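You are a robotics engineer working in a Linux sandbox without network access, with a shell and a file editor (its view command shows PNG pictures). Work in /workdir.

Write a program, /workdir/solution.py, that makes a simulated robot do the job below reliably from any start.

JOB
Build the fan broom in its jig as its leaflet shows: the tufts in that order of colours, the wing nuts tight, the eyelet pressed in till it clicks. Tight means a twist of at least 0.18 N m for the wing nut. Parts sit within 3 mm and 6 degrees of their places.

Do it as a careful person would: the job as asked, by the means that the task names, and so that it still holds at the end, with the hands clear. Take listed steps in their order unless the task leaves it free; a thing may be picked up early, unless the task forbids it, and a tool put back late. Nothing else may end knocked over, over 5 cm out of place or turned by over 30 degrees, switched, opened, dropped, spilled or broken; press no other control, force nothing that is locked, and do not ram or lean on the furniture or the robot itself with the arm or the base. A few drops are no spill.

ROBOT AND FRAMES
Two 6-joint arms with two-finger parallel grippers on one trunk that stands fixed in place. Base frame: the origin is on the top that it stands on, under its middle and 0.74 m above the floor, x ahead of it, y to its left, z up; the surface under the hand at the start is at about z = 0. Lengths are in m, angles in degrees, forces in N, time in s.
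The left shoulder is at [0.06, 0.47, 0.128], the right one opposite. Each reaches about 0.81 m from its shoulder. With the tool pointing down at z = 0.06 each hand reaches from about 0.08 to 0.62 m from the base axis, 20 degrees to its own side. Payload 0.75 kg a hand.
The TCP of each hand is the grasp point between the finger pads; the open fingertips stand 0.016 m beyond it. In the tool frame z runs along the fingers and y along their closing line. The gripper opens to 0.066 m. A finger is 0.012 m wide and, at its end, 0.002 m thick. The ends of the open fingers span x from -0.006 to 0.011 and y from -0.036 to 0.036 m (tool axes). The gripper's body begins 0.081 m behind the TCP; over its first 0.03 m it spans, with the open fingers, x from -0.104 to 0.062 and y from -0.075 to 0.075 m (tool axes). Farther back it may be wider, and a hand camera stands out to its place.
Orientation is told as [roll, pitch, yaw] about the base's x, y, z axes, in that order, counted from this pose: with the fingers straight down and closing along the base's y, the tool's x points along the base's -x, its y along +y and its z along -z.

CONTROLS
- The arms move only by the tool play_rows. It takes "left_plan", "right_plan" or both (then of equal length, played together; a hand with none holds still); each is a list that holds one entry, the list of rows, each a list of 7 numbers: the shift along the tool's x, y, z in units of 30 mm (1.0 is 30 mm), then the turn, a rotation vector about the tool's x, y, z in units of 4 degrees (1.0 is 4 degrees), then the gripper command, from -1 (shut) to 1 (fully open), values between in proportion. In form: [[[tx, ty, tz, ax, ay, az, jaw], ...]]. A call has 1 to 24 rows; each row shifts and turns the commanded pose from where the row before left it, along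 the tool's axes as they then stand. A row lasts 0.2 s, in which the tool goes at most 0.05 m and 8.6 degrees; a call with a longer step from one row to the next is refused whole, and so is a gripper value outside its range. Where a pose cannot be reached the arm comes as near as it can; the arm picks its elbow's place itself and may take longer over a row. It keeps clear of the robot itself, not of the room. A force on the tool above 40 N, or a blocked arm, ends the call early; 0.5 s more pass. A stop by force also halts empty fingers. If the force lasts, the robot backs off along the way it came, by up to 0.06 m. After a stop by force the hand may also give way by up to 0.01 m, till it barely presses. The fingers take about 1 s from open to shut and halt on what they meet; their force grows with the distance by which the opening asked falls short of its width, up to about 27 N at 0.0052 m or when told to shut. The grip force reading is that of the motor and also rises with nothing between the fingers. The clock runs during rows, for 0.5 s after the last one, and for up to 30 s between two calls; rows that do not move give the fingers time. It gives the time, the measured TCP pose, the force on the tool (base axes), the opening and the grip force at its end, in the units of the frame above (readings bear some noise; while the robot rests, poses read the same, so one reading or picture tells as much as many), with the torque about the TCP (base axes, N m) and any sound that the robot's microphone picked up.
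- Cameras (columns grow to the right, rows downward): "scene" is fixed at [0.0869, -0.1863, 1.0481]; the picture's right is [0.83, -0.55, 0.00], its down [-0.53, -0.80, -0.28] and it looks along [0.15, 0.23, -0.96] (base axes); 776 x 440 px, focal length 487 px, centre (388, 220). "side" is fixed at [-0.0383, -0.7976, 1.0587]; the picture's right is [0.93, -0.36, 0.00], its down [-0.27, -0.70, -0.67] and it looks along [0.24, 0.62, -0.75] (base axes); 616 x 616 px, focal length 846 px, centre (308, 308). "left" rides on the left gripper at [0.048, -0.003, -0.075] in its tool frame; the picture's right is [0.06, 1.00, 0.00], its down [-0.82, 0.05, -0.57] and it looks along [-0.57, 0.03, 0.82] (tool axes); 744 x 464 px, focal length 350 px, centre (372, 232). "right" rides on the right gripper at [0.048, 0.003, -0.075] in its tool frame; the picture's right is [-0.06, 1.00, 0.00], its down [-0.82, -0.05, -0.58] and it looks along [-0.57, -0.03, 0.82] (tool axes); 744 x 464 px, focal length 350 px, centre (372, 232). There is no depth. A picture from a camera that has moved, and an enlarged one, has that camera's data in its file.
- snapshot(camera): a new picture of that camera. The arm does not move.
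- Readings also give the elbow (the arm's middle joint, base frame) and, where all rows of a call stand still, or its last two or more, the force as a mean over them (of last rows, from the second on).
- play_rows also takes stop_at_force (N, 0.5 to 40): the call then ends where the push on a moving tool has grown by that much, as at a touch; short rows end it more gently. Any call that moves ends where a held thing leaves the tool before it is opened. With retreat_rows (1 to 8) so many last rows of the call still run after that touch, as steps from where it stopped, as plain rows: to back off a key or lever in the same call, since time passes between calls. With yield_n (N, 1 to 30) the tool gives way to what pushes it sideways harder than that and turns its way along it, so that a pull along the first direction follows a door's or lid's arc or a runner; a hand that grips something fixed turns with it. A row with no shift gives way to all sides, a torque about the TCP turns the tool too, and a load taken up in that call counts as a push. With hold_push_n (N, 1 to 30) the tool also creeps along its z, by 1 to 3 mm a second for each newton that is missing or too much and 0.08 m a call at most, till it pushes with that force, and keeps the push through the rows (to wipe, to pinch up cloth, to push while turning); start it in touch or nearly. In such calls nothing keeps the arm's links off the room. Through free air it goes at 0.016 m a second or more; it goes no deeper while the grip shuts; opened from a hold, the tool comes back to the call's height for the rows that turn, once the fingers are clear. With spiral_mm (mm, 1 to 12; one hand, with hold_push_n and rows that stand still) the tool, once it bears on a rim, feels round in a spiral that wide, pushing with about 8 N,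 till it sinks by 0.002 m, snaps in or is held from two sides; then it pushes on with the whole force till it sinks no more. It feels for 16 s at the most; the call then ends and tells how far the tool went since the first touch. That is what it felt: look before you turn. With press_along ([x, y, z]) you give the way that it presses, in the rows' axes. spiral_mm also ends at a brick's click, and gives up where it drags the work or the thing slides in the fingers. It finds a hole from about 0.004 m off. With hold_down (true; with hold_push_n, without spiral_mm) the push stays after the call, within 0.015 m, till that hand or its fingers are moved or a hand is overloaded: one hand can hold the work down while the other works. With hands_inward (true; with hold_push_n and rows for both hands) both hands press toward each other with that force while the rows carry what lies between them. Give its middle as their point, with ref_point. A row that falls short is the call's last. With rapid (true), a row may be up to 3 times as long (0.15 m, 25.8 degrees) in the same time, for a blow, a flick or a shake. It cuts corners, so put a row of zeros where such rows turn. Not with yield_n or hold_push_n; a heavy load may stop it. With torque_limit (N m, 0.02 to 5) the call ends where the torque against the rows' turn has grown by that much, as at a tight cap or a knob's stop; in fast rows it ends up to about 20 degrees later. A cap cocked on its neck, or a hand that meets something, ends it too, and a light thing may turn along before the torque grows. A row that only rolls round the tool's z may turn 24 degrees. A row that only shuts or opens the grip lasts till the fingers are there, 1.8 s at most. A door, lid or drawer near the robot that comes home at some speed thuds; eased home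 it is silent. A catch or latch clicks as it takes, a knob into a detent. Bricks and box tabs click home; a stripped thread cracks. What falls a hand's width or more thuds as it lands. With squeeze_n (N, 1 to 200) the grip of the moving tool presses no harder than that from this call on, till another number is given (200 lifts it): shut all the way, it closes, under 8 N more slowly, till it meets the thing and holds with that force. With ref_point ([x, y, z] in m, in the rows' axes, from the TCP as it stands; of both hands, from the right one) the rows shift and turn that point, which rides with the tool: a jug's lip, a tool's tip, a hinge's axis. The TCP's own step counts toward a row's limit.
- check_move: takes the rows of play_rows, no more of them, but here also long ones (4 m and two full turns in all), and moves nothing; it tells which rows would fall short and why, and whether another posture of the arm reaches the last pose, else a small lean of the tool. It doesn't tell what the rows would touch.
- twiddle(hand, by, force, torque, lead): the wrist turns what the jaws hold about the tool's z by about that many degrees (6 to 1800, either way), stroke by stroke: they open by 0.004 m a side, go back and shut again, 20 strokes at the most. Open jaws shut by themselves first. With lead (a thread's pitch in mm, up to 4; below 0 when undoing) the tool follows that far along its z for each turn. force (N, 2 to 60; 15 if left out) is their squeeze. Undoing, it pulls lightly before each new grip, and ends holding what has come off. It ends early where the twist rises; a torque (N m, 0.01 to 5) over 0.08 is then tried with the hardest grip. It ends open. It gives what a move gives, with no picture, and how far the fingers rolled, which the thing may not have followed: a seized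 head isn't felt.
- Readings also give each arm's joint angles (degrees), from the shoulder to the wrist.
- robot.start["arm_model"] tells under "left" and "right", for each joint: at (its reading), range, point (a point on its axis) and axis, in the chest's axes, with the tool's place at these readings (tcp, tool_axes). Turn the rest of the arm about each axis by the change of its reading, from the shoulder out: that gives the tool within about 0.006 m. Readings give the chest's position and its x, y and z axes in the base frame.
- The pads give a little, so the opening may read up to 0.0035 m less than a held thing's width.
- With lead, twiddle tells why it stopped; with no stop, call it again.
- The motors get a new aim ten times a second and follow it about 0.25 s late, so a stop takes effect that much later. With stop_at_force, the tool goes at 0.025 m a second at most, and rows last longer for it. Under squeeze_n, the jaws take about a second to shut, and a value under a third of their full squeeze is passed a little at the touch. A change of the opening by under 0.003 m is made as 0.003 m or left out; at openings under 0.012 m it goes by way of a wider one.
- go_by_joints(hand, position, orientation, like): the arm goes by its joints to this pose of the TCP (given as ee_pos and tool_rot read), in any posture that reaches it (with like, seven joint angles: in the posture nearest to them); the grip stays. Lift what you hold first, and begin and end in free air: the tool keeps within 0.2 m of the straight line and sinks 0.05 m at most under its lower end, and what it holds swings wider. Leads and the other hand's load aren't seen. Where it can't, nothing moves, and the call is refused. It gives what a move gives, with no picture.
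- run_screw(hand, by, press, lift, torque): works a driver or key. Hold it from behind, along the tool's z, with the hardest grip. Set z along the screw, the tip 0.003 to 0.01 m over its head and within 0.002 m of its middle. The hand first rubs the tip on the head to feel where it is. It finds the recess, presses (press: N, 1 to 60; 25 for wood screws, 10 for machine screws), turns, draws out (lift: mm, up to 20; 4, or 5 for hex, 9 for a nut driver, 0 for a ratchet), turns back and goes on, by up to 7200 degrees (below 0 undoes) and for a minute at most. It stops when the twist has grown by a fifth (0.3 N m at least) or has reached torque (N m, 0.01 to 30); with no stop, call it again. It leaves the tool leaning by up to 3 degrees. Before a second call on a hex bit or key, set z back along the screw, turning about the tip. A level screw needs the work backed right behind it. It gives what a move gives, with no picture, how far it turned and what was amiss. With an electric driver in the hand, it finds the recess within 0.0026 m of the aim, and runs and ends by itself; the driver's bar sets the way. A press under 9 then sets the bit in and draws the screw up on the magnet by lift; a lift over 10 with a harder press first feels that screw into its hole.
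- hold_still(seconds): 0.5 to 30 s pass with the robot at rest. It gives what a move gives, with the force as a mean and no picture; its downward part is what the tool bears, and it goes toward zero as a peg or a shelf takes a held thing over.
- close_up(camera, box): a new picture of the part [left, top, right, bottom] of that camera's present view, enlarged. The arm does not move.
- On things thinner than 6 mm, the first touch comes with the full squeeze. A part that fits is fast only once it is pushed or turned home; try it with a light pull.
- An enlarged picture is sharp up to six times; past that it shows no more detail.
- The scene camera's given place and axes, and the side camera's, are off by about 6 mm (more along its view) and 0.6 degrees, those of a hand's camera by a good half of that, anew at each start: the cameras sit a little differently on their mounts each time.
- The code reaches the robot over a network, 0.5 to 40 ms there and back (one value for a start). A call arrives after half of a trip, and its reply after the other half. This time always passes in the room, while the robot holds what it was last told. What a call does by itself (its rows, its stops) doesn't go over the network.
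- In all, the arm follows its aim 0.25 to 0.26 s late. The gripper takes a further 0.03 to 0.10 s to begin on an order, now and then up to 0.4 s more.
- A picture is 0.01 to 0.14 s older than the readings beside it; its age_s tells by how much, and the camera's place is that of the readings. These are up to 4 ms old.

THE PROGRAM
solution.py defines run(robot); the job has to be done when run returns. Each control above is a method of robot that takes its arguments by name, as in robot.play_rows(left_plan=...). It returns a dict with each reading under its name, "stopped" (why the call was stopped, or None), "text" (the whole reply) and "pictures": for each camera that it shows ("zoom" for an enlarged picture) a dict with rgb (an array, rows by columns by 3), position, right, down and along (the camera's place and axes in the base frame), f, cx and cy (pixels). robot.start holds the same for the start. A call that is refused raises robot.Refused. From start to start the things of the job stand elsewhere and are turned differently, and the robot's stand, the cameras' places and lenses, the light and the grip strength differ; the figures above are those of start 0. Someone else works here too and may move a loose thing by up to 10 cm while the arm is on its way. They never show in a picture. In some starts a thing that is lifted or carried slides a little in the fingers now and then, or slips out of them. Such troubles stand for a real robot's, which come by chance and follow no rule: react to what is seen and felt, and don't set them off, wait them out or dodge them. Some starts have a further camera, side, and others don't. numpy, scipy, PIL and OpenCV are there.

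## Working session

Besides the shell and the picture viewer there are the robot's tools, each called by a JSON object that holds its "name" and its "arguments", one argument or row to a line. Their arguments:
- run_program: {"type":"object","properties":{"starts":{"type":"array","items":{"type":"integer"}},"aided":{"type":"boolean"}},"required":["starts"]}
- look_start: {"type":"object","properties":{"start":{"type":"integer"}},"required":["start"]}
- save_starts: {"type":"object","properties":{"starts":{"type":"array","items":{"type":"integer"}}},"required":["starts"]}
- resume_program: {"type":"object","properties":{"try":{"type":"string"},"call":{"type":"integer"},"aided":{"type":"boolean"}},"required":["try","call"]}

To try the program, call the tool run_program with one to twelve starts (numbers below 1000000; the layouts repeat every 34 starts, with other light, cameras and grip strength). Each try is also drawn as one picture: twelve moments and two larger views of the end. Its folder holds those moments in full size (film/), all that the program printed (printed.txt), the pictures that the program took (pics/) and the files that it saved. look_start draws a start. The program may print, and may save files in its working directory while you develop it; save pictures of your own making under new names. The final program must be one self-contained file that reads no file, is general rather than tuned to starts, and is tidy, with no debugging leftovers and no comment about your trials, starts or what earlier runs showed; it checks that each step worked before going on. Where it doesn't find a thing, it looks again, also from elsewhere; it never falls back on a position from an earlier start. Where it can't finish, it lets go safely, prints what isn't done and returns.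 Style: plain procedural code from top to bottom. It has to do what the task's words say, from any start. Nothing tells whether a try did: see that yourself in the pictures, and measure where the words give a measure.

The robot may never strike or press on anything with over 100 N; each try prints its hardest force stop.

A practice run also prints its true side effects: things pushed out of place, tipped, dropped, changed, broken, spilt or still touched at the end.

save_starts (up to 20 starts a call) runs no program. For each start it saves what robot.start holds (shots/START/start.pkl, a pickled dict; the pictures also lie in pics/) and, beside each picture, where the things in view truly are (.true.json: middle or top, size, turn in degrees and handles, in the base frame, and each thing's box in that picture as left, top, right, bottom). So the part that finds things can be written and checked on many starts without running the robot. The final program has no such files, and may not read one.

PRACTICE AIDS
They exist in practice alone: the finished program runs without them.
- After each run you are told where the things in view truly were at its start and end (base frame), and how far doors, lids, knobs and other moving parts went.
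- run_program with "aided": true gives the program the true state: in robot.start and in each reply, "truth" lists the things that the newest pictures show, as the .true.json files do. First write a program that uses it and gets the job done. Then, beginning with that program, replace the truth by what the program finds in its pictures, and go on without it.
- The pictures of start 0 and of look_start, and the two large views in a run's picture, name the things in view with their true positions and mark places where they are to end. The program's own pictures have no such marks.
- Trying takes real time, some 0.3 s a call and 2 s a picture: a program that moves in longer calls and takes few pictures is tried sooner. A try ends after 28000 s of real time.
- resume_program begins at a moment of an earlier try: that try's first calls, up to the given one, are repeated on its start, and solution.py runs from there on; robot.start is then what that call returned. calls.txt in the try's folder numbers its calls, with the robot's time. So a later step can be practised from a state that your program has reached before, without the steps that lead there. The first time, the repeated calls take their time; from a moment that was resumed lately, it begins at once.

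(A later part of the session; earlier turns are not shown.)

```bash
cd /workdir; cat src/f_search.py
```

```text
# ---------------------------------------------------------------- recognising the parts

SHAPES = {'clamp': clamp_solids, 'washer': washer_solids, 'nut': nut_solids, 'eyelet': eyelet_solids}
MIDDLE = {'tuft': (0, 31, 0), 'clamp': (0, 101, 4.5), 'washer': (0, 0, 1.3), 'nut': (0, 0, 10), 'eyelet': (0, 0, 14)}
METAL = ('washer', 'nut', 'eyelet')
# The ways a part can rest on a level face, each with the span of headings over which it looks different.
RESTS = {'tuft': [(shift(0, -31, 7), 360)], 'clamp': [(shift(0, -101), 360)], 'washer': [(np.eye(4), 1)],
         'nut': [(np.eye(4), 180), *((shift(0, 10, 7) @ turn('x', 90) @ turn('z', rolled), 360) for rolled in (0, -16, 16)),
                 (shift(z=5.9) @ turn('x', 115) @ shift(z=-10), 360)],
         'eyelet': [(np.eye(4), 1), (shift(0, 14, 11.5) @ turn('x', 90), 360), (shift(z=21) @ turn('x', 180), 1)]}


def make_part(kind, colour=None, seat=None):
    solids = tuft_solids(colour) if kind == 'tuft' else SHAPES[kind]()
    model = make_model(solids, *{'tuft': (2, DULL, .5), 'clamp': (3, DULL)}.get(kind, [1]))
    pieces = {'tuft': [corners for corners, _ in solids], 'clamp': arc(73, 129, 54, 0, 9, 4)}.get(kind, [model['corners']])
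    return dict(kind=kind, colour=colour, solids=solids, model=model, pieces=pieces, seat=seat,
                pose=None, last=None, done=False, fast=kind not in ('nut', 'eyelet'), off=0., pushes=0)


def middle_of(part, pose=None):
    return apply(part['pose'] if pose is None else pose, MIDDLE[part['kind']])


def alike(part, pose):
    """The poses in which the part looks the same as in this one."""
    step = {'washer': 15, 'eyelet': 15, 'nut': 180}.get(part['kind'], 360)
    return [pose @ turn('z', angle) for angle in range(0, 360, step)]


def hulls(parts):
    return [faces(apply(part['pose'], piece)) for part in parts if part['pose'] is not None for piece in part['pieces']]


def seated(kind):
    return [part for part in PARTS if part['done'] and part['kind'] == kind]


def floors(point, radius):
    """The heights of the level faces within this radius of a point, the highest first."""
    stock = [solid for solid in ROOM['fittings'] if solid_top(solid) > HANDLE_TOP - 1] + hulls(seated('tuft'))
    levels = (CLAMP_TOP, hulls(seated('clamp'))), (HANDLE_TOP + 2.5, stock), (12, ROOM['fittings'])
    return [z for z, solids in levels if solids and distance(solids, np.array([(*point[:2], z - 3)]))[0] < radius] + [0]


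def solid_top(solid):
    return -solid[solid[:, 2].argmax(), 3]


def without_twins(pic, part):
    """The picture without the seated parts that have this part's colour."""
    colour = part['solids'][0][1]
    return without(pic, [apply(other['pose'], corners) for other in PARTS if other['done']
                         for corners, material in other['solids'] if material == colour], 2)


def on_level(pic, pixels, height):
    """Where the rays through these pixels meet the level plane at this height."""
    rays = np.c_[(pixels - pic['centre']) / pic['f'], np.ones(len(pixels))] @ pic['pose'][:3, :3].T
    return pic['pose'][:3, 3] + rays * (height - pic['pose'][2, 3]) / rays[:, 2:]


def edge_field(rgb, seen, softness):
    """Each cell's edge as a complex number: up to 1 long, at twice the angle of the edge's normal."""
    down, across = np.gradient(np.log(cv2.GaussianBlur(rgb, (0, 0), .6) + 12), axis=(0, 1))
    field = ((across + 1j * down) ** 2).sum(2)
    return field / (np.abs(field) + softness ** 2) * cv2.erode(seen.astype(np.uint8), np.ones((3, 3)))


def standouts(pic, area, height):
    """Small grey things with edges in many directions, the plainest first."""
    rgb, seen, places = top_view(pic, area, height, 2)
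    field = edge_field(rgb, seen, .08) * likeness(cv2.GaussianBlur(rgb, (0, 0), 1), STEEL, .12)
    size, real, imaginary = (cv2.GaussianBlur(np.float32(a), (0, 0), 4) for a in (np.abs(field), field.real, field.imag))
    score = size - np.hypot(real, imaginary)
    peaks = (score == cv2.dilate(score, np.ones((13, 13)))) & (score > .08)
    return places[peaks][np.argsort(-score[peaks])]


def match_outline(pic, model, poses, middle, radius, extent, cell):
    """For each pose, the best match of the model's outline with the picture, shifted by up to the radius, as (score, pose)."""
    steps, half, whole = round(radius / cell), round(extent / cell), dict(pic, free=np.ones_like(pic['free']))
    area = np.repeat(middle[:2], 2) + np.tile((-steps - half, steps + half + .5), 2) * cell
    field, size = edge_field(*top_view(pic, area, middle[2], cell)[:2], .04), 2 * steps + 1
    for pose in poses:
        shown, normals, _ = outline(model, whole, pose)
        if len(shown) > 10:
            pixels = project(pic, model['points'][shown], pose)[0]
            at, ahead = ((on_level(pic, p, middle[2]) - middle) @ (1, 1j, 0) / cell for p in (pixels, pixels + normals[:, ::-1] * (1, -1)))
            columns, rows = (np.clip(a.round(), -half, half).astype(int) + half for a in (at.real, at.imag))
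            weights = -np.exp(-2j * np.angle(ahead - at)) / len(shown)
            score = sum((field[v:v + size, u:u + size] * w).real for u, v, w in zip(columns, rows, weights))
            v, u = np.unravel_index(score.argmax(), score.shape)
            yield score[v, u], shift((u - steps) * cell, (v - steps) * cell) @ pose


def spot_metal(pic, part, point, radius, levels=()):
    """The best match of a metal part near this point in each of its rests, on its floor or at these levels, as (score, pose)."""
    for floor, (rest, span) in itertools.product(levels or floors(point, radius + 12), RESTS[part['kind']]):
        middle = on_level(pic, project(pic, point[None])[0], floor + 8)[0]
        poses = (flat(*middle[:2], yaw, floor) @ rest for yaw in range(0, span, 10))
        matches = match_outline(pic, part['model'], poses, middle, radius, 28, .5 if pic['camera'] in HANDS else 1)
        yield max((match for match in matches if levels or floors(middle_of(part, match[1]), 7)[0] == floor),
                  key=lambda match: match[0], default=(0., None))


def spot_coloured(pic, part, area, floor=0):
    """Matches of a tuft's binding or of the clamp by their colour, as (score, pose), the best first."""
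    colour, rest, cell = part['solids'][0][1], RESTS[part['kind']][0][0], 2.5
    coloured = [corners for corners, material in part['solids'] if material == colour]
    radius = norm(apply(rest, np.vstack(coloured))[:, :2], axis=1).max() + 14
    rgb, seen, places = top_view(pic, np.add(area, np.array([-1, 1, -1, 1]) * radius), floor + 8, cell)

    def stencil(yaw):
        inner = paint(coloured, turn('z', yaw) @ rest, radius, cell)
        around = cv2.dilate(inner, np.ones((9, 9))) - cv2.dilate(inner, np.ones((3, 3)))
        inner = cv2.erode(inner, np.ones((2, 2)))
        return [inner / inner.sum() - around / around.sum()]

    score, yaws = best_matches([np.where(seen, likeness(rgb, colour, .17), .35)], stencil, range(0, 360, 5))
    score *= ((places[..., :2] >= area[::2]) & (places[..., :2] <= area[1::2])).all(2)
    while score.max() > .35:
        peak = np.unravel_index(score.argmax(), score.shape)
        yield score[peak], facing([pic], part, flat(*places[peak][:2], yaws[peak], floor) @ rest)
        score[norm(places - places[peak], axis=2) < radius] = 0


def straw_at(pic, pose):
    """How much the picture looks like straw, in colour and grain, where a tuft in this pose has its straw."""
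    x, y = np.meshgrid(np.arange(-12, 12.1, .75), np.arange(64, 110, 1.5))
    pixels = project(pic, np.stack([x, y, np.full(x.shape, 3.)], -1), pose)[0]
    seen = cv2.erode(in_view(pic, pixels).astype(np.uint8), np.ones((3, 3))) > 0
    if (seen & (np.abs(x) < 4)).sum() < 30:
        return .6
    rgb = sample(pic['rgb'], np.clip(pixels, -9, 9999))
    along, across = np.minimum(np.abs(np.gradient(np.log(rgb.mean(2) + 12))), .15)
    return 20 * (across - along)[seen].mean() + likeness(rgb, STRAW, .08)[seen & (np.abs(x) < 4)].mean()


def fit_part(pic, part, guess, doubt, tilt=1., height=2.5):
    """A part's pose fitted to the picture, and the share of its outline that fits."""
    middle = middle_of(part, guess)
    reaches = np.array((2, 1.2, .6, .3, 0)) * doubt * pic['f'] / project(pic, middle)[1]
    doubts = doubt, doubt, height, tilt, tilt, 2 * doubt
    pose, share, count = fit_model(part['model'], pic, guess, doubts, reaches, shift(*middle))[:3]
    return pose, share * (count > 20)


def guesses_near(pic, part, middle, floor, radius):
    """Poses, if any, in which a part on this floor would look as the picture does about this point."""
    if part['kind'] in METAL:
        return [pose for score, pose in spot_metal(pic, part, middle, radius, [floor]) if score > .25]
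    area = np.repeat(middle[:2], 2) + np.tile((-radius, radius), 2)
    return [pose for _, pose in itertools.islice(spot_coloured(without_twins(pic, part), part, area, floor), 1)]


def facing(pics, part, pose, margin=0.):
    """The pose, or the same binding with the straw at its other end if the pictures show that by such a margin."""
    flipped = pose @ flat(0, 62, 180)
    return flipped if part['kind'] == 'tuft' and sum(straw_at(pic, flipped) - straw_at(pic, pose) for pic in pics) > margin else pose


def fit_coloured(pic, part, guess, **doubts):
    """The pose of a tuft or the clamp that lies about where it is guessed, or None."""
    middle, rest = middle_of(part, guess), RESTS[part['kind']][0][0]
    floor = middle[2] - middle_of(part, rest)[2]
    guesses = [shift(*middle_of(part, spot)) @ turn('z', wrap(heading(spot) - heading(guess), 180 if part['kind'] == 'tuft' else 360))
               @ shift(*-middle) @ guess for spot in guesses_near(pic, part, middle, floor, 20)]
    pose, share = max((fit_part(pic, part, pose, 4, **doubts) for pose in guesses + [guess]), key=lambda fit: fit[1])
    return facing([pic], part, pose, .3 * (floor > 8)) if share > .5 else None


def fit_both(pics, part, pose):
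    """A part's pose in any attitude, fitted to pictures from different sides, and the share of its outline that fits."""
    points = part['model']['points'][::7]
    for doubt in (5, 3, 1.5):
        fits = [fit_part(pic, part, pose, doubt, 2 * doubt, doubt) for pic in pics]

        def misfit(vector):
            return np.ravel([(project(pic, points, pose @ twist(vector))[0] - project(pic, points, fit)[0]) * share / pic['f']
                             for pic, (fit, share) in zip(pics, fits)])

        pose = pose @ twist(least_squares(misfit, np.zeros(6), max_nfev=6).x)
    return pose, np.mean([fit_part(pic, part, pose, .7, .5, .5)[1] for pic in pics])


def fit_fallen(pics, part):
    """The pose of a part that may lie on something, at any height and lean, near where it was taken to lie; or None."""
    middle, radius = middle_of(part), 20 if part['kind'] in METAL else 60
    guesses = [pose for pic in pics for floor in (0, 12, 23, 34, 45) for pose in guesses_near(pic, part, middle, floor, radius)]
    pose, share = max((fit_both(pics, part, guess) for guess in [part['pose']] + guesses), key=lambda fit: fit[1])
    if part['kind'] == 'tuft':
        pose = facing(pics, part, pose @ turn('y', np.degrees(np.arctan2(pose[2, 0], pose[2, 2]))))
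    return pose if share > .45 else None


def levelled(part, pose):
    """The pose with the height and lean of the rest that it is near, if it is near one."""
    floor = floors(middle_of(part, pose), 7)[0]
    for (rest, _), same in itertools.product(RESTS[part['kind']], alike(part, pose)):
        place = same @ inv(rest)
        if place[2, 2] > .991 and -8 < place[2, 3] - floor < 6:
            return flat(*(middle_of(part, pose)[:2]), heading(place), floor) @ rest
    return pose


def is_dark(pic, part, pose):
    """Whether the part is much darker than what lies around it, as the eyelet is."""
    corners, middle = apply(pose, part['model']['corners']), middle_of(part, pose)
    inner, outer = (sample(pic['rgb'], project(pic, points[None])[0]).mean(2)
                    for points in (middle + (corners - middle) * .8, np.c_[circle(32, middle[:2], 32), np.zeros(32)]))
    return np.median(inner) < .5 * np.median(outer)


def recognise(pic, point, radius, parts):
    """Which of these metal parts is near this point, as (score, kind, pose); a score under 1 means none."""
    best = (0., None, None)
    for kind, part in {part['kind']: part for part in parts}.items():
        matches = list(spot_metal(pic, part, point, radius))
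        top = max(score for score, _ in matches)
        for score, pose in matches:
            if score > max(.3, top - .15) and is_dark(pic, part, pose) == (kind == 'eyelet'):
                pose, share = fit_part(pic, part, pose, 2)
                best = max(best, (top + share - .15 * (kind == 'washer'), kind, pose), key=lambda match: match[0])
    return best


# ---------------------------------------------------------------- searching the table

def table_cells():
    """Points of the table top where a part can lie."""
    x, y = np.meshgrid(np.arange(-90, ROOM['jig'][0, 3] + 380, 20.), ROOM['jig'][1, 3] + np.arange(-535, 710, 20.))
    cells = np.c_[x.ravel(), y.ravel(), np.full(x.size, 9.)]
    reached = np.min([norm(cells[:, :2] - shoulder(hand)[:2], axis=1) for hand in HANDS], 0) < 740
    return cells[reached & (distance(ROOM['tall'], cells) > 0)]


def in_sight(lens, points, solids):
    """Which points the camera sees well, from above and past these solids."""
    pixels, depth = project(lens, points)
    rays = lens['pose'][:3, 3] - points
    good = in_view(lens, pixels) & (depth > 20) & (norm(rays[:, :2], axis=1) < 1.2 * rays[:, 2])
    for share in (0, .05, .12, .25, .5):
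        good[good] = distance(solids, points[good] + rays[good] * share) > 0
    return good


def is_by_straw(point):
    """Whether a point is at the straw of a seated tuft, whose tips are easily taken for metal."""
    return any(norm(apply(part['pose'], (0, 145, 0))[:2] - point[:2]) < 55 for part in seated('tuft'))


def scan(camera, cells):
    """Take a picture and enter the missing parts that it shows among these cells."""
    pic = take(camera)
    screens = ROOM['tall'] + [faces(arm_hull(hand)) for hand in HANDS if hand != camera]
    shown = in_sight(pic, cells, screens)
    if not shown.any():
        return
    area = np.c_[cells[shown, :2].min(0) - 15, cells[shown, :2].max(0) + 15].ravel()

    def is_new(point):
        known = hulls(part for part in PARTS if not part['done'])
        return (norm(cells[:, :2] - point[:2], axis=1).min() < 25 and in_sight(pic, point[None], screens)[0]
                and (not known or distance(known, point[None])[0] > 2))

    def is_mistaken(point, kind):
        return sum(norm(point[:2] - place[:2]) < 12 for what, place in ROOM['mistakes'] if what == kind) > (camera in HANDS)

    def enter(score, kind, pose):
        for part in missing(kind)[:1]:
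            middle = middle_of(part, pose)
            if score > 1.05 + .25 * is_by_straw(middle) and is_new(middle) and (score > 1.5 or not is_mistaken(middle, kind)):
                part['pose'] = levelled(part, pose)

    for part in sorted(missing('clamp', 'tuft'), key=lambda part: part['kind']):
        spots = ((pose, middle_of(part, pose)) for score, pose in spot_coloured(without_twins(pic, part), part, area) if score > .5)
        part['pose'] = next((pose for pose, middle in spots if is_new(middle) and not is_mistaken(middle, part['kind'])), None)
    closes, doubtful = [], []
    for point in list(filter(is_new, standouts(pic, area, 9)))[:40]:
        if missing(*METAL) and is_new(point):
            around = point + prism(circle(32, corners=4), 0, 0)
            if not any(is_framed(close, project(close, around)[0]).all() for close in closes):
                closes.append(without_twins(take_close(camera, around, 8), missing(*METAL)[0]))
            close = max(closes, key=lambda close: is_framed(close, project(close, around)[0]).sum())
            doubtful.append(recognise(close, point, 14, missing(*METAL)))
            if doubtful[-1][0] > 1.4:
                enter(*doubtful.pop())
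    for match in sorted(doubtful, key=lambda match: -match[0]):
        enter(*match)


def missing(*kinds):
    return [part for part in PARTS if part['pose'] is None and part['kind'] in kinds]


def sweep(cells, height):
    """Bring a hand's camera over these cells, view by view; gives that hand each time."""
    views = []
    for hand in HANDS:
        lens = dict(CAMERA[hand], pose=ARM[hand]['mount'], free=CAMERA[hand]['free'].copy())
        hide_fingers(lens, np.eye(4), FULL_OPEN)
        lens['free'] = cv2.erode(lens['free'], np.ones((61, 61)), borderValue=0)
        for angle, radius, turned, pitch in itertools.product(range(-60, 125, 15), (220, 320, 420, 500), (0, 90, -90), (0, 22)):
            pose = flat(*shoulder(hand)[:2], angle * SIGN[hand], height) @ shift(radius) @ pointing(turned, pitch)
            if is_free(hand, pose, 25):
                views.append((hand, pose, in_sight(dict(lens, pose=pose @ ARM[hand]['mount']), cells, ROOM['tall'])))
    left, chosen = np.ones(len(cells), bool), []
    while views:
        hand, pose, seen = max(views, key=lambda view: (view[2] & left).sum())
        if (seen & left).sum() < 4:
            break
        left &= ~seen
        chosen.append((hand, pose))
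    for hand in sorted(HANDS, key=lambda hand: (hand == 'left') != bool(missing('tuft'))):
        for pose in [pose for who, pose in chosen if who == hand]:
            ARM[hand]['jaw'] = FULL_OPEN
            take_turn(hand)
            travel(hand, pose)
            yield hand


def cameras(near):
    """Ever new views of the table as (camera, cells): around a point first, then from the fixed cameras, then all over."""
    cells = table_cells()
    if near is not None:
        around = cells[norm(cells[:, :2] - near[:2], axis=1) < 135]
        yield from ((hand, around) for hand in sweep(around, 170))
    cells = cells[distance(ROOM['low'][1:], cells) > 0]
    for hand in HANDS:
        park(hand)
    yield from ((camera, cells) for camera in ROOM['fixed'])
    yield from ((hand, cells) for hand in sweep(cells, 260))


def search(parts, near=None):
    """Look till these parts are found."""
    for camera, cells in cameras(near):
        scan(camera, cells)
        if all(part['pose'] is not None for part in parts):
            return True
    ROOM['mistakes'] = []
    return False
```

```bash
cd /workdir; cat src/g_plan.py
```

```text
# ---------------------------------------------------------------- choosing holds and resting places

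DETOUR = 4.


def make_hold(pose, point, width, spare, cost, seats):
    """A way to hold a part: the tool's pose on it, and the point that the fingers press on."""
    return dict(pose=pose, pinch=apply(inv(pose), point), width=width, opening=min(FULL_OPEN, width + 2 * spare),
                cost=cost, seats=seats, touches=False)


def grip(point, depth, width, spare, yaw, pitch, roll=0, cost=0., seats=True):
    """A hold with the fingertips so deep beyond the point."""
    pose = shift(*point) @ pointing(yaw, pitch, roll) @ shift(-TIP[0], 0, depth - TIP[2])
    return make_hold(pose, point, width, spare, cost + (roll / 12) ** 2, seats)


def low_grip(pose, point, across, floor, width, spare, pitch, roll=0, cost=0., seats=True):
    """A hold across a flat part that lies in this pose, with the lower corner of the fingertips on or near the floor."""
    pinch, slope, side = apply(pose, point), np.radians(abs(pitch)), 1 if pitch >= 0 else -1
    lowest = pinch[2] - abs((pose @ across)[2, 0]) * width / 2 - 5.5
    height = min(3.5, pinch[2] - floor + .4)
    beside = (min(10, height / np.tan(slope + .01)) - height / np.tan(1.29 - slope)) / 2
    level = max(floor + .4 + (width / 2 + spare + 2) * abs(np.sin(np.radians(roll))), lowest)
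    corner = flat(*pinch[:2], heading(pose @ across) + 90, level) @ shift(side * beside) @ turn('x', roll)
    on_part = inv(pose) @ corner @ pointing(0, pitch) @ shift(5 * side - TIP[0], 0, -TIP[2])
    return dict(make_hold(on_part, point, width, spare, cost + (roll / 8) ** 2, seats), touches=lowest < floor + .4)


HOLDS = {
    'tuft': [grip((0, along, 0), depth, 13.8, spare, yaw, pitch, roll, cost + 1.5 * (yaw > 0), along > 40)
             for along, depth, spare, cost in ((48, 3.5, 5.5, 0), (54, 2.5, 2.5, 4), (12, 2.5, 2.5, 6), (70, 2.5, 2.5, 12))
             for yaw in (90, -90) for pitch in range(-30, 31, 10) for roll in (-16, -8, 0, 8, 16)],
    'clamp': [grip((*polar(101, angle), 4.5), 2.5, 56, 5, yaw - angle, pitch, cost=abs(angle) / 4)
              for angle in (0, -20, 20) for yaw in (0, 180) for pitch in range(-18, 19, 6)],
    'washer': [grip((0, 0, 1.3), 3, 22, 6, 90, pitch, cost=.3 * (pitch < 0)) for pitch in range(-24, 41, 8)]
    + [low_grip(np.eye(4), (0, 0, 1.3), np.eye(4), 0, 22, spare, pitch, cost=12 - spare)
       for spare in (6, 2.5) for pitch in range(-16, 33, 8)],
    'nut': [grip((0, 0, 5), 2.5, 14, 7, 0, pitch) for pitch in range(-25, 26, 5)],
    'eyelet': [grip((0, 0, 17), 3, 23, spare, 90, pitch, cost=6 - spare, seats=abs(pitch) < 45)
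               for spare in (6, 2.5) for pitch in [*range(-40, 41, 8), *range(50, 311, 10)]]}
TIPPING = {'nut': 20, 'eyelet': 10}


def holds_of(part, pose):
    """The holds on a part in this pose. A nut can also be taken by both wing tips or, as it lies, by one wing from its top."""
    if part['kind'] != 'nut':
        return HOLDS[part['kind']]
    floor, ways = floors(middle_of(part, pose), 7)[0], list(itertools.product((0, 180), range(-50, 51, 5)))
    tips = [low_grip(pose, (0, 0, 16), turn('y', flip), floor, 36, spare, pitch, 0, 7 - spare, False)
            for flip, pitch in ways for spare in (7, 3)]
    wings = [low_grip(pose, (13.35 * side, 0, 16.9), turn('y', 18.5 * side + flip), floor, 10.5, 3, pitch, roll, 3, False)
             for flip, pitch in ways for side in (1, -1) for roll in (0, -12, 12) if lean(pose) > 45]
    return HOLDS['nut'] + tips + [hold for hold in wings if hold['pose'][2, 2] < -.15]


def obstacles(other_than, give=0.):
    """The jig and all the parts but one; the fingers may push those aside by so much."""
    return ROOM['fittings'] + [solid + (0, 0, 0, give) for solid in hulls(part for part in PARTS if part is not other_than)]


def seated_hulls(parts):
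    """The room that these parts will take up in the jig."""
    return hulls(dict(part, pose=ROOM['jig'] @ part['seat']) for part in parts)


def effort(hand, pose, opening, solids):
    """How awkward it is to work at this pose of the tool, and to come and go; infinite where it cannot be done."""
    joints = []
    for stop in (pose, shift(z=28) @ pose, pose @ shift(z=-45)):
        joints.append(joints_for(hand, stop))
        if joints[-1] is None:
            return np.inf
    points = np.vstack([BODY, finger_points(opening)])
    heights = apply(pose, points[:, :3])[:, 2] - points[:, 3]
    far = min(heights[:len(BODY)].min(), clearance(hand, joints[0], ROOM['tall'], points))
    if heights.min() < .1 or far < 6:
        return np.inf
    room = distance(solids, apply(pose, points[:, :3])) - 1.2 * points[:, 3]
    near = room.min()
    if near < -2 or room[points[:, 2] > TIP[2] - 1].min() < .3:
        return np.inf
    if (np.minimum(joints - JOINT_LOW, JOINT_HIGH - joints)[:, [0, 3, 4, 5]] < 3).any() or max(q[2] for q in joints) > 158:
        return np.inf
    stretch = max(0, 60 - min(q[2] for q in joints)) / 14
    tightness = 3 / (max(near, 0) + .5) + 10 * max(-near, 0) + 20 / far
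    misses = sum(who == hand and norm(untwist(inv(pose) @ missed)) < 12 for who, missed in ROOM['misses'])
    return (lean(pose) / 20) ** 2 + stretch ** 2 + tightness + (max(abs(q[5]) for q in joints) / 160) ** 8 + 6 * misses


def easiest(grasps, poses, solids, bound=np.inf):
    """The cheapest of some (cost, hand, hold) at one of some (cost, pose) of the part, as (cost, hand, hold, pose)."""
    best = (bound, None, None, None)
    for cost, hand, hold, *_ in grasps:
        for extra, pose in poses:
            down = -pose[2, :3] @ hold['pose'][:3, 2]
            if down > .5 and cost + extra + 16 * (1 - down) < best[0]:
                total = cost + extra + effort(hand, pose @ hold['pose'], hold['opening'], solids)
                if total < best[0] and is_allowed(hand, joints_for(hand, pose @ hold['pose'])):
                    best = total, hand, hold, pose
    return best


def usable(holds, poses, solids):
    """Each hand and hold that can be used at one of these poses of the part, as (cost, hand, hold, pose), easiest first."""
    found = [easiest([(hold['cost'], hand, hold)], [(0, pose) for pose in poses], solids) for hand in HANDS for hold in holds]
    return sorted((grasp for grasp in found if grasp[1]), key=lambda grasp: grasp[0])


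def is_in_the_way(part):
    """Whether the parts that go in before this one would hem it in."""
    before = seated_hulls(itertools.takewhile(lambda other: other is not part, PARTS))
    if part['pose'] is None or not before or distance(before, middle_of(part)[None])[0] > 150:
        return False
    now, later = ([grasp[0] for grasp in usable(holds_of(part, part['pose']), alike(part, part['pose']), solids)] + [99]
                  for solids in (obstacles(part), obstacles(part) + before))
    return later[0] > now[0] + 1.5


def resting_places(part, hands, near, solids):
    """Poses in which the part can be put down on the table, free of all else and handy for these hands."""
    cells, solids = table_cells(), solids + ROOM['tall']
    room = distance(solids, cells)
    reach = np.array([norm(cells[:, :2] - shoulder(hand)[:2], axis=1) for hand in hands])
    cost = (np.maximum(reach - 470, 0) + np.maximum(280 - reach, 0)).sum(0) / 30 + norm(cells - near, axis=1) / 200
    cost = np.where((room > 30) & (cells[:, 0] > 40), cost + 250 / np.maximum(room, 1), np.inf)
    spots = 0
    while cost.min() < np.inf and spots < 12:
        spot, poses = cells[cost.argmin()], []
        for rest, span in RESTS[part['kind']][:2]:
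            footprint = (np.argwhere(paint([corners for corners, _ in part['solids']], rest, 180, 6))[:, ::-1] - 30) * 6.
            places = [flat(*spot[:2], yaw) for yaw in range(0, span, 20)]
            poses += [place @ rest for place in places
                      if distance(solids, apply(place, np.c_[footprint, np.full(len(footprint), 5)])).min() > 10]
        cost[norm(cells - spot, axis=1) < (45 if poses else 5)] = np.inf
        spots += bool(poses)
        yield from poses


def releases(part, rest):
    """The (cost, pose) in which the part can be let go so that it comes to this rest."""
    most = TIPPING.get(part['kind'], 0) * (lean(rest) < 1)
    return [((tip / 8) ** 2, shift(z=7 * np.sin(np.radians(abs(tip)))) @ pose @ turn('x', tip))
            for tip in sorted(range(-most, most + 1, 5), key=abs) for pose in alike(part, rest)]


def onward_cost(part, rest, gives, solids, bound):
    """What it costs to go on from a rest: to the seat, or else by a hold from the part's top, which can set it upright."""
    poses = [(0, pose) for pose in alike(part, rest)]
    cost = easiest(gives[:40], poses, solids, bound)[0]
    holds = [hold for hold in holds_of(part, rest) if hold['pose'][2, 2] < -.55] if cost > 40 else []
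    return easiest([(40 + hold['cost'], hand, hold) for hand in HANDS for hold in holds], poses, solids, cost)[0]


def plan(part, seats, aside=False):
    """The next move of a part, straight to a seat or to a rest from which that is easier; None if there is none.

    Gives the hand, the hold, the part's pose as that hold counts it, the pose to bring it to, and whether that is a seat.
    """
    solids, holds = obstacles(part), holds_of(part, part['pose'])
    takes = next(filter(None, (usable(holds, alike(part, part['pose']), obstacles(part, give)) for give in (0, 1.5, 3))), None)
    gives = usable([hold for hold in holds if hold['seats']], seats, solids)
    if not gives:
        raise Trouble(f'the seat of the {part["kind"]} is blocked or out of reach')
    if not takes:
        return None
    best = min(((take[0] + give[0] - take[2]['cost'], *take[1:], give[3], True) for take in takes for give in gives
                if take[1] == give[1] and take[2] is give[2] and not aside), key=lambda move: move[0], default=(np.inf,))
    least = DETOUR + takes[0][0] + gives[0][0]
    later = solids + seated_hulls(PARTS)
    for rest in resting_places(part, {takes[0][1], gives[0][1]}, middle_of(part), later) if best[0] > least + 2 else ():
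        bound = best[0] - DETOUR - takes[0][0]
        onward = onward_cost(part, rest, gives, later, bound)
        if onward >= bound:
            continue
        cost, hand, hold, release = easiest(takes, releases(part, rest), solids, best[0] - DETOUR - onward)
        if hand:
            start = next(take[3] for take in takes if take[1] == hand and take[2] is hold)
            best = DETOUR + onward + cost, hand, hold, start, release, False
    ROOM['plan cost'] = best[0]
    return best[1:] or None
```

```bash
cd /workdir; cat src/h_handle.py
```

```text
# ---------------------------------------------------------------- picking up and putting down

# How high over its seat a part begins to go in, and how high it is let go.
SEATING = {'tuft': (13., .5), 'clamp': (21.3, 1.5), 'washer': (12.3, 5.5), 'nut': (4., -1.), 'eyelet': (10.5, 0.)}
# How far the plate and the clamp can move against the stock.
PLAY = np.array([1.5, 2, 1, 1.2, 1, .6])
# Where to aim, try by try, outward and sideways from the shoulder. A soft arm that presses down slides outward.
AIMS = ((-.2, 0), (-1.1, 0), (.8, 0), (-.2, 1), (-.2, -1), (-2, 0), (-1.1, 1.3), (-1.1, -1.3))


def name(part):
    return {BLUE: 'blue ', YELLOW: 'yellow ', RED: 'red ', GREEN: 'green ', None: ''}[part['colour']] + part['kind']


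def offset(part, pose, other):
    """How far the part's middle lies off between two of its poses, and how far it is turned."""
    return norm(middle_of(part, pose) - middle_of(part, other)), norm(untwist(inv(pose) @ other)[3:])


def close_look(hand, part, pose, margin):
    return take_close(hand, apply(pose, part['model']['points']), margin)


def clear_look(hand, part, margin):
    """A close look at a loose part, without what may stand between it and the camera."""
    pic = close_look(hand, part, part['pose'], margin)
    sight = np.vstack([apply(part['pose'], part['model']['points']), pic['pose'][:3, 3]])
    bodies = [apply(ROOM['jig'], corners) for corners, _ in jig_solids()]
    return without(pic, [body for body in bodies if (beyond(faces(body), sight).min(0) < -4).all()], 1.5)


def forget(part, reason):
    """Note that the part is not where it was thought to be."""
    part.update(last=middle_of(part), pose=None, done=False)
    rebuild_jig()
    raise Trouble(f'the {name(part)} {reason}')


def find_again(hand, part):
    """Look for the part about where it should lie."""
    pic, middle = clear_look(hand, part, 22), middle_of(part)
    if part['kind'] in METAL:
        score, _, pose = recognise(pic, middle, 16, [part])
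        unmoved, share = fit_part(pic, part, part['pose'], 2.5, 3)
        pose = unmoved if share > max(.7, score - .25) else pose if score > .9 else None
    else:
        pose = fit_coloured(pic, part, part['pose'])
    if pose is None:
        ROOM['mistakes'].append((part['kind'], middle))
        forget(part, 'was not where it had been seen')
    part['pose'] = min(alike(part, levelled(part, pose)), key=lambda same: offset(part, same, part['pose'])[1])


def pick(hand, part, hold):
    """Take hold of the part and lift it; tells whether it lay as planned."""
    arm, planned = ARM[hand], part['pose']
    take_turn(hand)
    arm['jaw'] = FULL_OPEN
    travel(hand, planned @ hold['pose'] @ shift(z=-45))
    find_again(hand, part)
    moved = max(offset(part, planned, part['pose']))
    before, now = (effort(hand, pose @ hold['pose'], hold['opening'], obstacles(part)) for pose in (planned, part['pose']))
    if moved > 14 or (moved > 3 and now > before + 3):
        return False
    arm['jaw'] = min(FULL_OPEN, hold['opening'] + 14)
    go(hand, part['pose'] @ hold['pose'] @ shift(z=-20), 20, 1.5)
    pose, share = fit_part(clear_look(hand, part, 8), part, part['pose'], 2)
    if share < .4:
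        forget(part, 'was gone when the hand came down')
    if not close_on(hand, pose @ hold['pose'], hold):
        back_off(hand, hold['opening'])
        raise Trouble(f'the fingers missed the {name(part)}')
    held = inv(tool(hand)) @ pose
    arm.update(part=part, hold=hold)
    note_held(hand, shift(y=-apply(held @ hold['pose'], hold['pinch'])[1]) @ held)
    slide(hand, shift(z=20) @ tool(hand), 7)
    check_hold(hand)
    return True


def close_on(hand, goal, hold):
    """Bring the fingers round a part and shut them; tells whether they hold it."""
    jaws(hand, hold['opening'])
    poised = shift(z=2.5 * hold['touches']) @ goal
    slide(hand, poised @ shift(z=-3), 5)
    settle(hand, poised, .8, 3)
    if hold['touches']:
        touch_down(hand, goal)
    relax(hand)
    if apply(tool(hand), TIP)[2] > apply(goal, TIP)[2] + 4.5:
        return False
    jaws(hand, 0)
    return hold['width'] - 5 < ARM[hand]['width'] < hold['width'] + 3


def note_held(hand, held):
    corners = apply(held, np.vstack(ARM[hand]['part']['pieces'])[::2])
    ARM[hand].update(held=held, load=np.c_[corners, np.zeros(len(corners))])


def is_holding(hand):
    return ARM[hand]['part'] is not None and ARM[hand]['width'] > ARM[hand]['hold']['width'] - 6


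def look_in_hand(hand):
    """See how the part sits in the fingers, for it may have slid; tells whether it was made out."""
    arm, part = ARM[hand], ARM[hand]['part']
    if not is_holding(hand):
        raise Trouble(f'the {name(part)} slipped out of the fingers')
    pic = close_look(hand, part, tool(hand) @ arm['held'], 10)
    pose = track(pic, part, pic['tool'] @ arm['held'], pic['tool'] @ shift(*arm['hold']['pinch']))
    if pose is not None:
        note_held(hand, inv(pic['tool']) @ pose)
    return pose is not None


def check_hold(hand):
    """Make sure that the part sits in the fingers about as it should."""
    arm = ARM[hand]
    if not look_in_hand(hand) or lean(arm['hold']['pose'] @ arm['held']) > 22:
        raise Trouble(f'the {name(arm["part"])} sits askew in the fingers')


def track(pic, part, known, pinch):
    """The pose of a held part, which can only have slid and turned about the pinch, or None."""
    reaches = np.array((3, 1.5, .7, 0) if part['kind'] in METAL else (9, 6, 3, 0)) * pic['f'] / 100
    expected, best = max(len(outline(part['model'], pic, known)[0]), 25), (.33, None)
    rolls = (0, -13, 13) if part['kind'] == 'nut' else (0,)
    for x, z, angle, rolled in itertools.product((0, -5, 5), (0, 4), (0, -15, 15, -35, 35, -55, 55), rolls):
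        guess = pinch @ shift(x, 0, z) @ turn('y', angle) @ inv(pinch) @ known @ turn('z', rolled)
        pose, share, count = fit_model(part['model'], pic, guess, (3, .5, 1.5, 1.5, 6, 2), reaches, pinch)[:3]
        best = max(best, (min(share, count / expected) - .12 * bool(x or z or angle), pose), key=lambda fit: fit[0])
        if best[0] > .62:
            break
    return best[1]


def back_off(hand, opening):
    """Let go and draw the hand back."""
    jaws(hand, opening)
    ARM[hand].update(load=np.zeros((0, 4)), part=None)
    pose = tool(hand)
    path = straight(hand, pose, pose @ shift(z=-45), 10) or raised(hand, pose)
    if path:
        glide(hand, path)
    jaws(hand, FULL_OPEN)


def put_down(hand, release):
    """Set the held part down on the table in this pose."""
    arm, part = ARM[hand], ARM[hand]['part']
    travel(hand, shift(z=15) @ release @ inv(arm['held']))
    check_hold(hand)
    goal = shift(z=-.5) @ release @ inv(arm['held'])
    slide(hand, shift(z=4) @ goal, 4)
    slide(hand, goal, 2)
    part['pose'] = tool(hand) @ arm['held']
    back_off(hand, arm['hold']['opening'])
    find_again(hand, part)


def put_aside(hand):
    """Put what the hand holds back where it lay on the table, or else at the handiest free place."""
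    arm, part = ARM[hand], ARM[hand]['part']
    solids = obstacles(part)
    rests = [(0, part['pose'])] if floors(middle_of(part), 7)[0] == 0 else []
    rests += [(8, rest) for rest in resting_places(part, [hand], tool(hand)[:3, 3], solids + seated_hulls(PARTS))]
    poses = [(detour + cost + rise, shift(z=rise) @ release) for rise in (0, 3, 6, 12) for detour, rest in rests
             for cost, release in releases(part, rest)]
    for held in (arm['held'], inv(arm['hold']['pose'])):
        release = easiest([(0, hand, dict(arm['hold'], pose=inv(held)))], poses, solids)[3]
        if release is not None:
            travel(hand, shift(z=15) @ release @ inv(held))
            slide(hand, release @ inv(held), 3)
            break
    part['pose'] = tool(hand) @ arm['held']
    back_off(hand, arm['hold']['opening'])


def recover():
    """After a trouble, put down what a hand still holds, or note where it fell."""
    for hand in HANDS:
        arm, part = ARM[hand], ARM[hand]['part']
        if part is not None:
            jaws(hand, 0)
            if is_holding(hand):
                put_aside(hand)
            else:
                part.update(last=middle_of(part, tool(hand) @ arm['held']), pose=None)
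                arm.update(load=np.zeros((0, 4)), part=None)


# ---------------------------------------------------------------- fitting the parts into the jig

def look_at_seat(hand, seat, guess):
    """The stock's pose as the hand's camera has it, about this seat; the stock has some play in its jig."""
    pic, part = take(hand), ARM[hand]['part']
    for piece in part['pieces'] if part else ():
        hide(pic, pic['tool'] @ ARM[hand]['held'], piece, 5)
    doubt, middle = np.r_[3, 3, 2, .5, .5, .5, PLAY / 2], shift(*seat[:3, 3])
    fits = (fit_model(ROOM['model'], pic, guess, doubt, reaches, guess @ middle, play=ROOM['play'])
            for reaches in ((4, 3, 3), (8, 4, 3), (14, 8, 4, 3)))
    pose, share, _, _, found = max(fits, key=lambda fit: fit[1] - .02 * norm((fit[0] @ middle - guess @ middle)[:3, 3]))
    if share < .4:
        return guess
    ROOM['play'] = np.clip(found, -PLAY, PLAY)
    return pose


def find_mark(hand, jig):
    """How far the stud or the hole that the held part is meant for lies off its place."""
    part = ARM[hand]['part']
    if part['kind'] == 'eyelet':
        top, model = HANDLE_TOP, make_model([(prism(circle(6.5, corners=32), HANDLE_TOP - .02, HANDLE_TOP), HOLE)], .5, BROWN)
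    else:
        top, model = STUD_TOP, make_model([(stud_solid(STUD_TOP - 8, corners=24), STEEL)], .5, DULL)
    place = jig @ shift(*(STUDS[1] if part['kind'] == 'clamp' else part['seat'][:2, 3]))
    pic = take_close(hand, apply(place, model['points']), 8)
    score, pose = next(match_outline(pic, model, [place], apply(place, (0, 0, top)), 3.5, 12, .15), (0, None))
    return shift(*(inv(place) @ pose)[:2, 3]) if score > .45 else np.eye(4)


def look_past(hand, seat):
    """Hold the part beside and over its seat, so that the camera sees that; gives the stock's pose and the seat in it."""
    arm, part = ARM[hand], ARM[hand]['part']
    above = ROOM['jig'] @ shift(0, 30 * (part['kind'] == 'clamp'), SEATING[part['kind']][0]) @ seat @ inv(arm['held'])
    back = -np.r_[above[:2, 0], 0] * (part['kind'] != 'tuft')
    poses = [shift(*(back * way + (0, 0, height))) @ above for way, height in ((24, 17), (14, 24), (0, 36), (0, 17))]
    pivot = flat(*poses[2][:2, 3], bearing(hand, above[:3, 3]), poses[2][2, 3])
    poses += [pivot @ turn('y', -leaning) @ inv(pivot) @ poses[2] for leaning in range(2, 15, 2)]
    travel(hand, within_reach(hand, poses))
    check_hold(hand)
    jig = look_at_seat(hand, seat, ROOM['jig'])
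    return jig, seat if part['kind'] == 'tuft' else find_mark(hand, jig) @ seat


def held_off(hand, pose, q=None):
    """How far the held part's foot is from where it would be in this pose, and how far it is turned from it."""
    arm = ARM[hand]
    now, foot = forward(hand, (arm['q'] if q is None else q) + arm['offsets']) @ arm['held'], (0, MIDDLE[arm['part']['kind']][1], 0)
    return np.r_[apply(now, foot) - apply(pose, foot), wrap(heading(now) - heading(pose))]


def sink(hand, goal, drop):
    """Let the held part down by so much, towards a pose.

    Friction spoils every turning back, so shoulder and elbow only go on as they went; waist and wrist make up for the miss.
    """
    arm, steering = ARM[hand], np.eye(6)[[0, 4, 5]]
    end = inverse(hand, shift(z=-drop) @ tool(hand)) - arm['offsets']
    miss, *others = (held_off(hand, goal, q)[[0, 1, 3]] for q in (end, *(end + steering)))
    step = end - arm['q'] - .7 * np.clip(miss @ inv(others - miss), (-.6, -1.2, -3), (.6, 1.2, 3)) @ steering
    sent = inverse(hand, arm['sent'])
    lead = np.clip((sent - arm['q']) * np.sign(step), FRICTION, 3 * FRICTION) * np.clip(step / FINE, -1, 1)
    sent[[0, 5]] = (arm['q'] + lead)[[0, 5]]
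    play(hand, [forward(hand, sent + step)])


def lower(hand, goal):
    """Lower the held part step by step, till it has come to this pose or sticks."""
    lag, left = 0, held_off(hand, goal)[2]
    while left > .8 and lag < 6:
        drop = np.clip(left, 1.5, 2.5)
        sink(hand, goal, drop)
        before, left = left, held_off(hand, goal)[2]
        lag = max(0, lag + drop - (before - left))


def try_seat(hand, seat, aim):
    """One try at getting the held part into its seat; gives the stock's pose and the seat in it, or None.

    A tuft is let down short of its slot's end, or of the clamp if that is on already, and then pushed in.
    """
    arm, part = ARM[hand], ARM[hand]['part']
    entry, release = SEATING[part['kind']]
    jig, seat = look_past(hand, seat)
    short = seat @ shift(y=41 if seated('clamp') else 4) if part['kind'] == 'tuft' else seat
    aimed = shift(*apply(turn('z', bearing(hand, tool(hand)[:3, 3])), (*aim, 0)))

    def straight_by(height):
        return shift(z=height) @ tool(hand)

    slide(hand, within_reach(hand, (shift(z=entry + height) @ jig @ short @ inv(arm['held']) for height in (21, 16, 11, 7))), 8)
    slide(hand, straight_by(-5), 2.5)
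    lower(hand, aimed @ shift(z=entry + 6) @ jig @ short)
    check_hold(hand)
    lower(hand, aimed @ shift(z=entry - 5) @ jig @ short)
    doubtful = not look_in_hand(hand) and part['kind'] == 'washer'
    height = held_off(hand, jig @ short)[2]
    if doubtful or height > entry - 2.3 or lean(tool(hand) @ arm['held']) > 12:
        slide(hand, straight_by(entry + 7 - height), 4)
        return None
    if release < entry - 6:
        lower(hand, straight_by(release - height) @ arm['held'])
    if part['kind'] == 'tuft':
        slide(hand, shift(z=release) @ jig @ seat @ shift(y=-3) @ inv(arm['held']), 2)
    return jig, seat


def insert(hand, planned):
    """Bring the held part to its seat, in about the planned pose, and let go there; tells whether it sits."""
    arm, part = ARM[hand], ARM[hand]['part']
    seat = shift(z=-SEATING[part['kind']][1]) @ inv(ROOM['jig']) @ planned
    jig, seat = next(filter(None, (try_seat(hand, seat, aim) for aim in AIMS)), (None, None))
    if jig is None:
        raise Trouble(f'the {name(part)} would not go in')
    part.update(last=middle_of(part, jig @ seat), pose=None)
    back_off(hand, min(arm['hold']['opening'], arm['hold']['width'] + 11))
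    return check_seat(part, seat, jig, itertools.chain([hand], views_of(part['last'], 130, (60, -60), 2)))


def binding_off(pic, part, seat):
    """How far the outer end of a tuft's binding lies off its place, along the slot of this seat."""
    along, angle = np.meshgrid(np.arange(41, 80, .5), np.radians(np.arange(-40, 41, 10)))
    pixels = project(pic, np.stack([6.8 * np.sin(angle), along, 6.8 * np.cos(angle)], -1), seat)[0]
    bound = (likeness(sample(pic['rgb'], np.clip(pixels, -9, 9999)), part['colour'], .2) > .4).mean(0) > .3
    return along[0, np.cumsum(bound - .5).argmax()] - 59.7 if in_view(pic, pixels).mean() > .8 else np.inf


def find_in_seat(pic, part, seat):
    """The pose of a part that is in this seat or close to it, or None. A nut may be turned any way, and screwed down."""
    if part['kind'] in METAL:
        is_nut = part['kind'] == 'nut'
        seat, yaws = seat @ shift(z=-2.7 * is_nut), range(0, 180, 10 if is_nut else 180)
        matches = match_outline(pic, part['model'], [seat @ turn('z', yaw) for yaw in yaws], middle_of(part, seat), 6, 28, .45)
        guesses = [max(matches, key=lambda match: match[0], default=(0, seat))[1]]
        guesses += [seat @ flat(0, 0, heading(inv(seat) @ guesses[0]) + yaw, z) for yaw in yaws[::2] for z in (-3, 3) if is_nut]
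        pose, share = max((fit_part(pic, part, guess, 1.5, 2 - is_nut) for guess in guesses), key=lambda fit: fit[1])
        return pose if share > .35 + .05 * is_nut else None
    if part['kind'] == 'tuft' and seated('clamp'):
        return seat if -4 < binding_off(pic, part, seat) < 19 else None
    return fit_coloured(pic, part, seat, height=.7)


def sits(part, pose, seat):
    """Whether the part, seen in this pose, is in the seat. A metal part is on its stud or in its hole, or else well off."""
    miss = middle_of(part, pose) - middle_of(part, seat)
    if part['kind'] in METAL:
        return norm(miss[:2]) < 4 and miss[2] < 4 and lean(pose) < 7
    return norm(miss) < 2.2 and offset(part, pose, seat)[1] < 4


def check_seat(part, seat, jig, views):
    """See whether the part sits in its seat, from these views till it is seen there, and if so make it a part of the jig."""
    for hand in views:
        jig = look_at_seat(hand, seat, jig)
        pose = find_in_seat(close_look(hand, part, jig @ seat, 12 if part['kind'] in METAL else 15), part, jig @ seat)
        if pose is not None:
            part.update(pose=ROOM['jig'] @ inv(jig) @ pose, done=sits(part, pose, jig @ seat))
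        if part['done']:
            break
    rebuild_jig()
    return part['done']


def claim_seat(part, point):
    """A lost part may have dropped into a free seat at this point; then that seat becomes its own."""
    for other in PARTS:
        place = middle_of(other, ROOM['jig'] @ other['seat'])
        if name(other) == name(part) and not other['done'] and norm((place - point)[:2]) < 18:
            if check_seat(part, other['seat'], ROOM['jig'], views_of(place, 130, (0, 60, -60), 3)):
                part['seat'], other['seat'] = other['seat'], part['seat']
            return


def inspect(part):
    """Look from two sides at a part that lies so near other things that it may have fallen onto them."""
    middle, reach = middle_of(part), 35 if part['kind'] in METAL else 130
    if distance(obstacles(part), np.array([(*middle[:2], 6)]))[0] < reach:
        around = middle + prism(circle(reach * .8, corners=4), 0, 35)
        pics = [take_close(hand, around, 5) for hand in views_of(np.r_[middle[:2], 20], 170, (75, -75, 0), 2)]
        pose = fit_fallen(pics, part) if pics else None
        part['pose'] = part['pose'] if pose is None else levelled(part, pose)


def find_lost(part):
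    """Look for a part in the seat where it was last seen, if it was at one, then around there and everywhere."""
    if part['last'] is not None:
        claim_seat(part, part['last'])
    if part['pose'] is None:
        if not search([part], part['last']):
            raise Trouble(f'the {name(part)} was not found')
        inspect(part)
        claim_seat(part, middle_of(part))


def rebuild_jig():
    """The jig's model with the parts that sit in it."""
    solids = jig_solids()
    for part in (part for part in PARTS if part['done']):
        if part['kind'] == 'clamp':
            solids += [(apply(part['seat'], corners), material) for corners, material in part['solids']]
        else:
            solids += [(apply(inv(ROOM['jig']) @ part['pose'], piece), UNSURE) for piece in part['pieces']]
    ROOM['model'] = make_model(solids, 3)


def bring(part, aside=False):
    """One move of a part, to its seat or to a better place on the table; tells whether that was all that is needed."""
    if part['pose'] is None:
        find_lost(part)
    if part['done']:
        return True
    release = shift(z=SEATING[part['kind']][1]) @ ROOM['jig'] @ part['seat']
    seats = [release @ turn('z', angle) for angle in range(0, 360, 15 if part['kind'] in METAL else 360)]
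    move = plan(part, seats, aside)
    if move is None:
        ROOM['mistakes'].append((part['kind'], middle_of(part)))
        forget(part, 'lies where no hand can take it')
    hand, hold, part['pose'], goal, seating = move
    working_at = part['pose']
    try:
        if not pick(hand, part, hold):
            return False
        working_at = goal
        if seating:
            return insert(hand, goal)
        put_down(hand, goal)
        return aside
    except Trouble:
        ROOM['misses'].append((hand, working_at @ hold['pose']))
        raise
```

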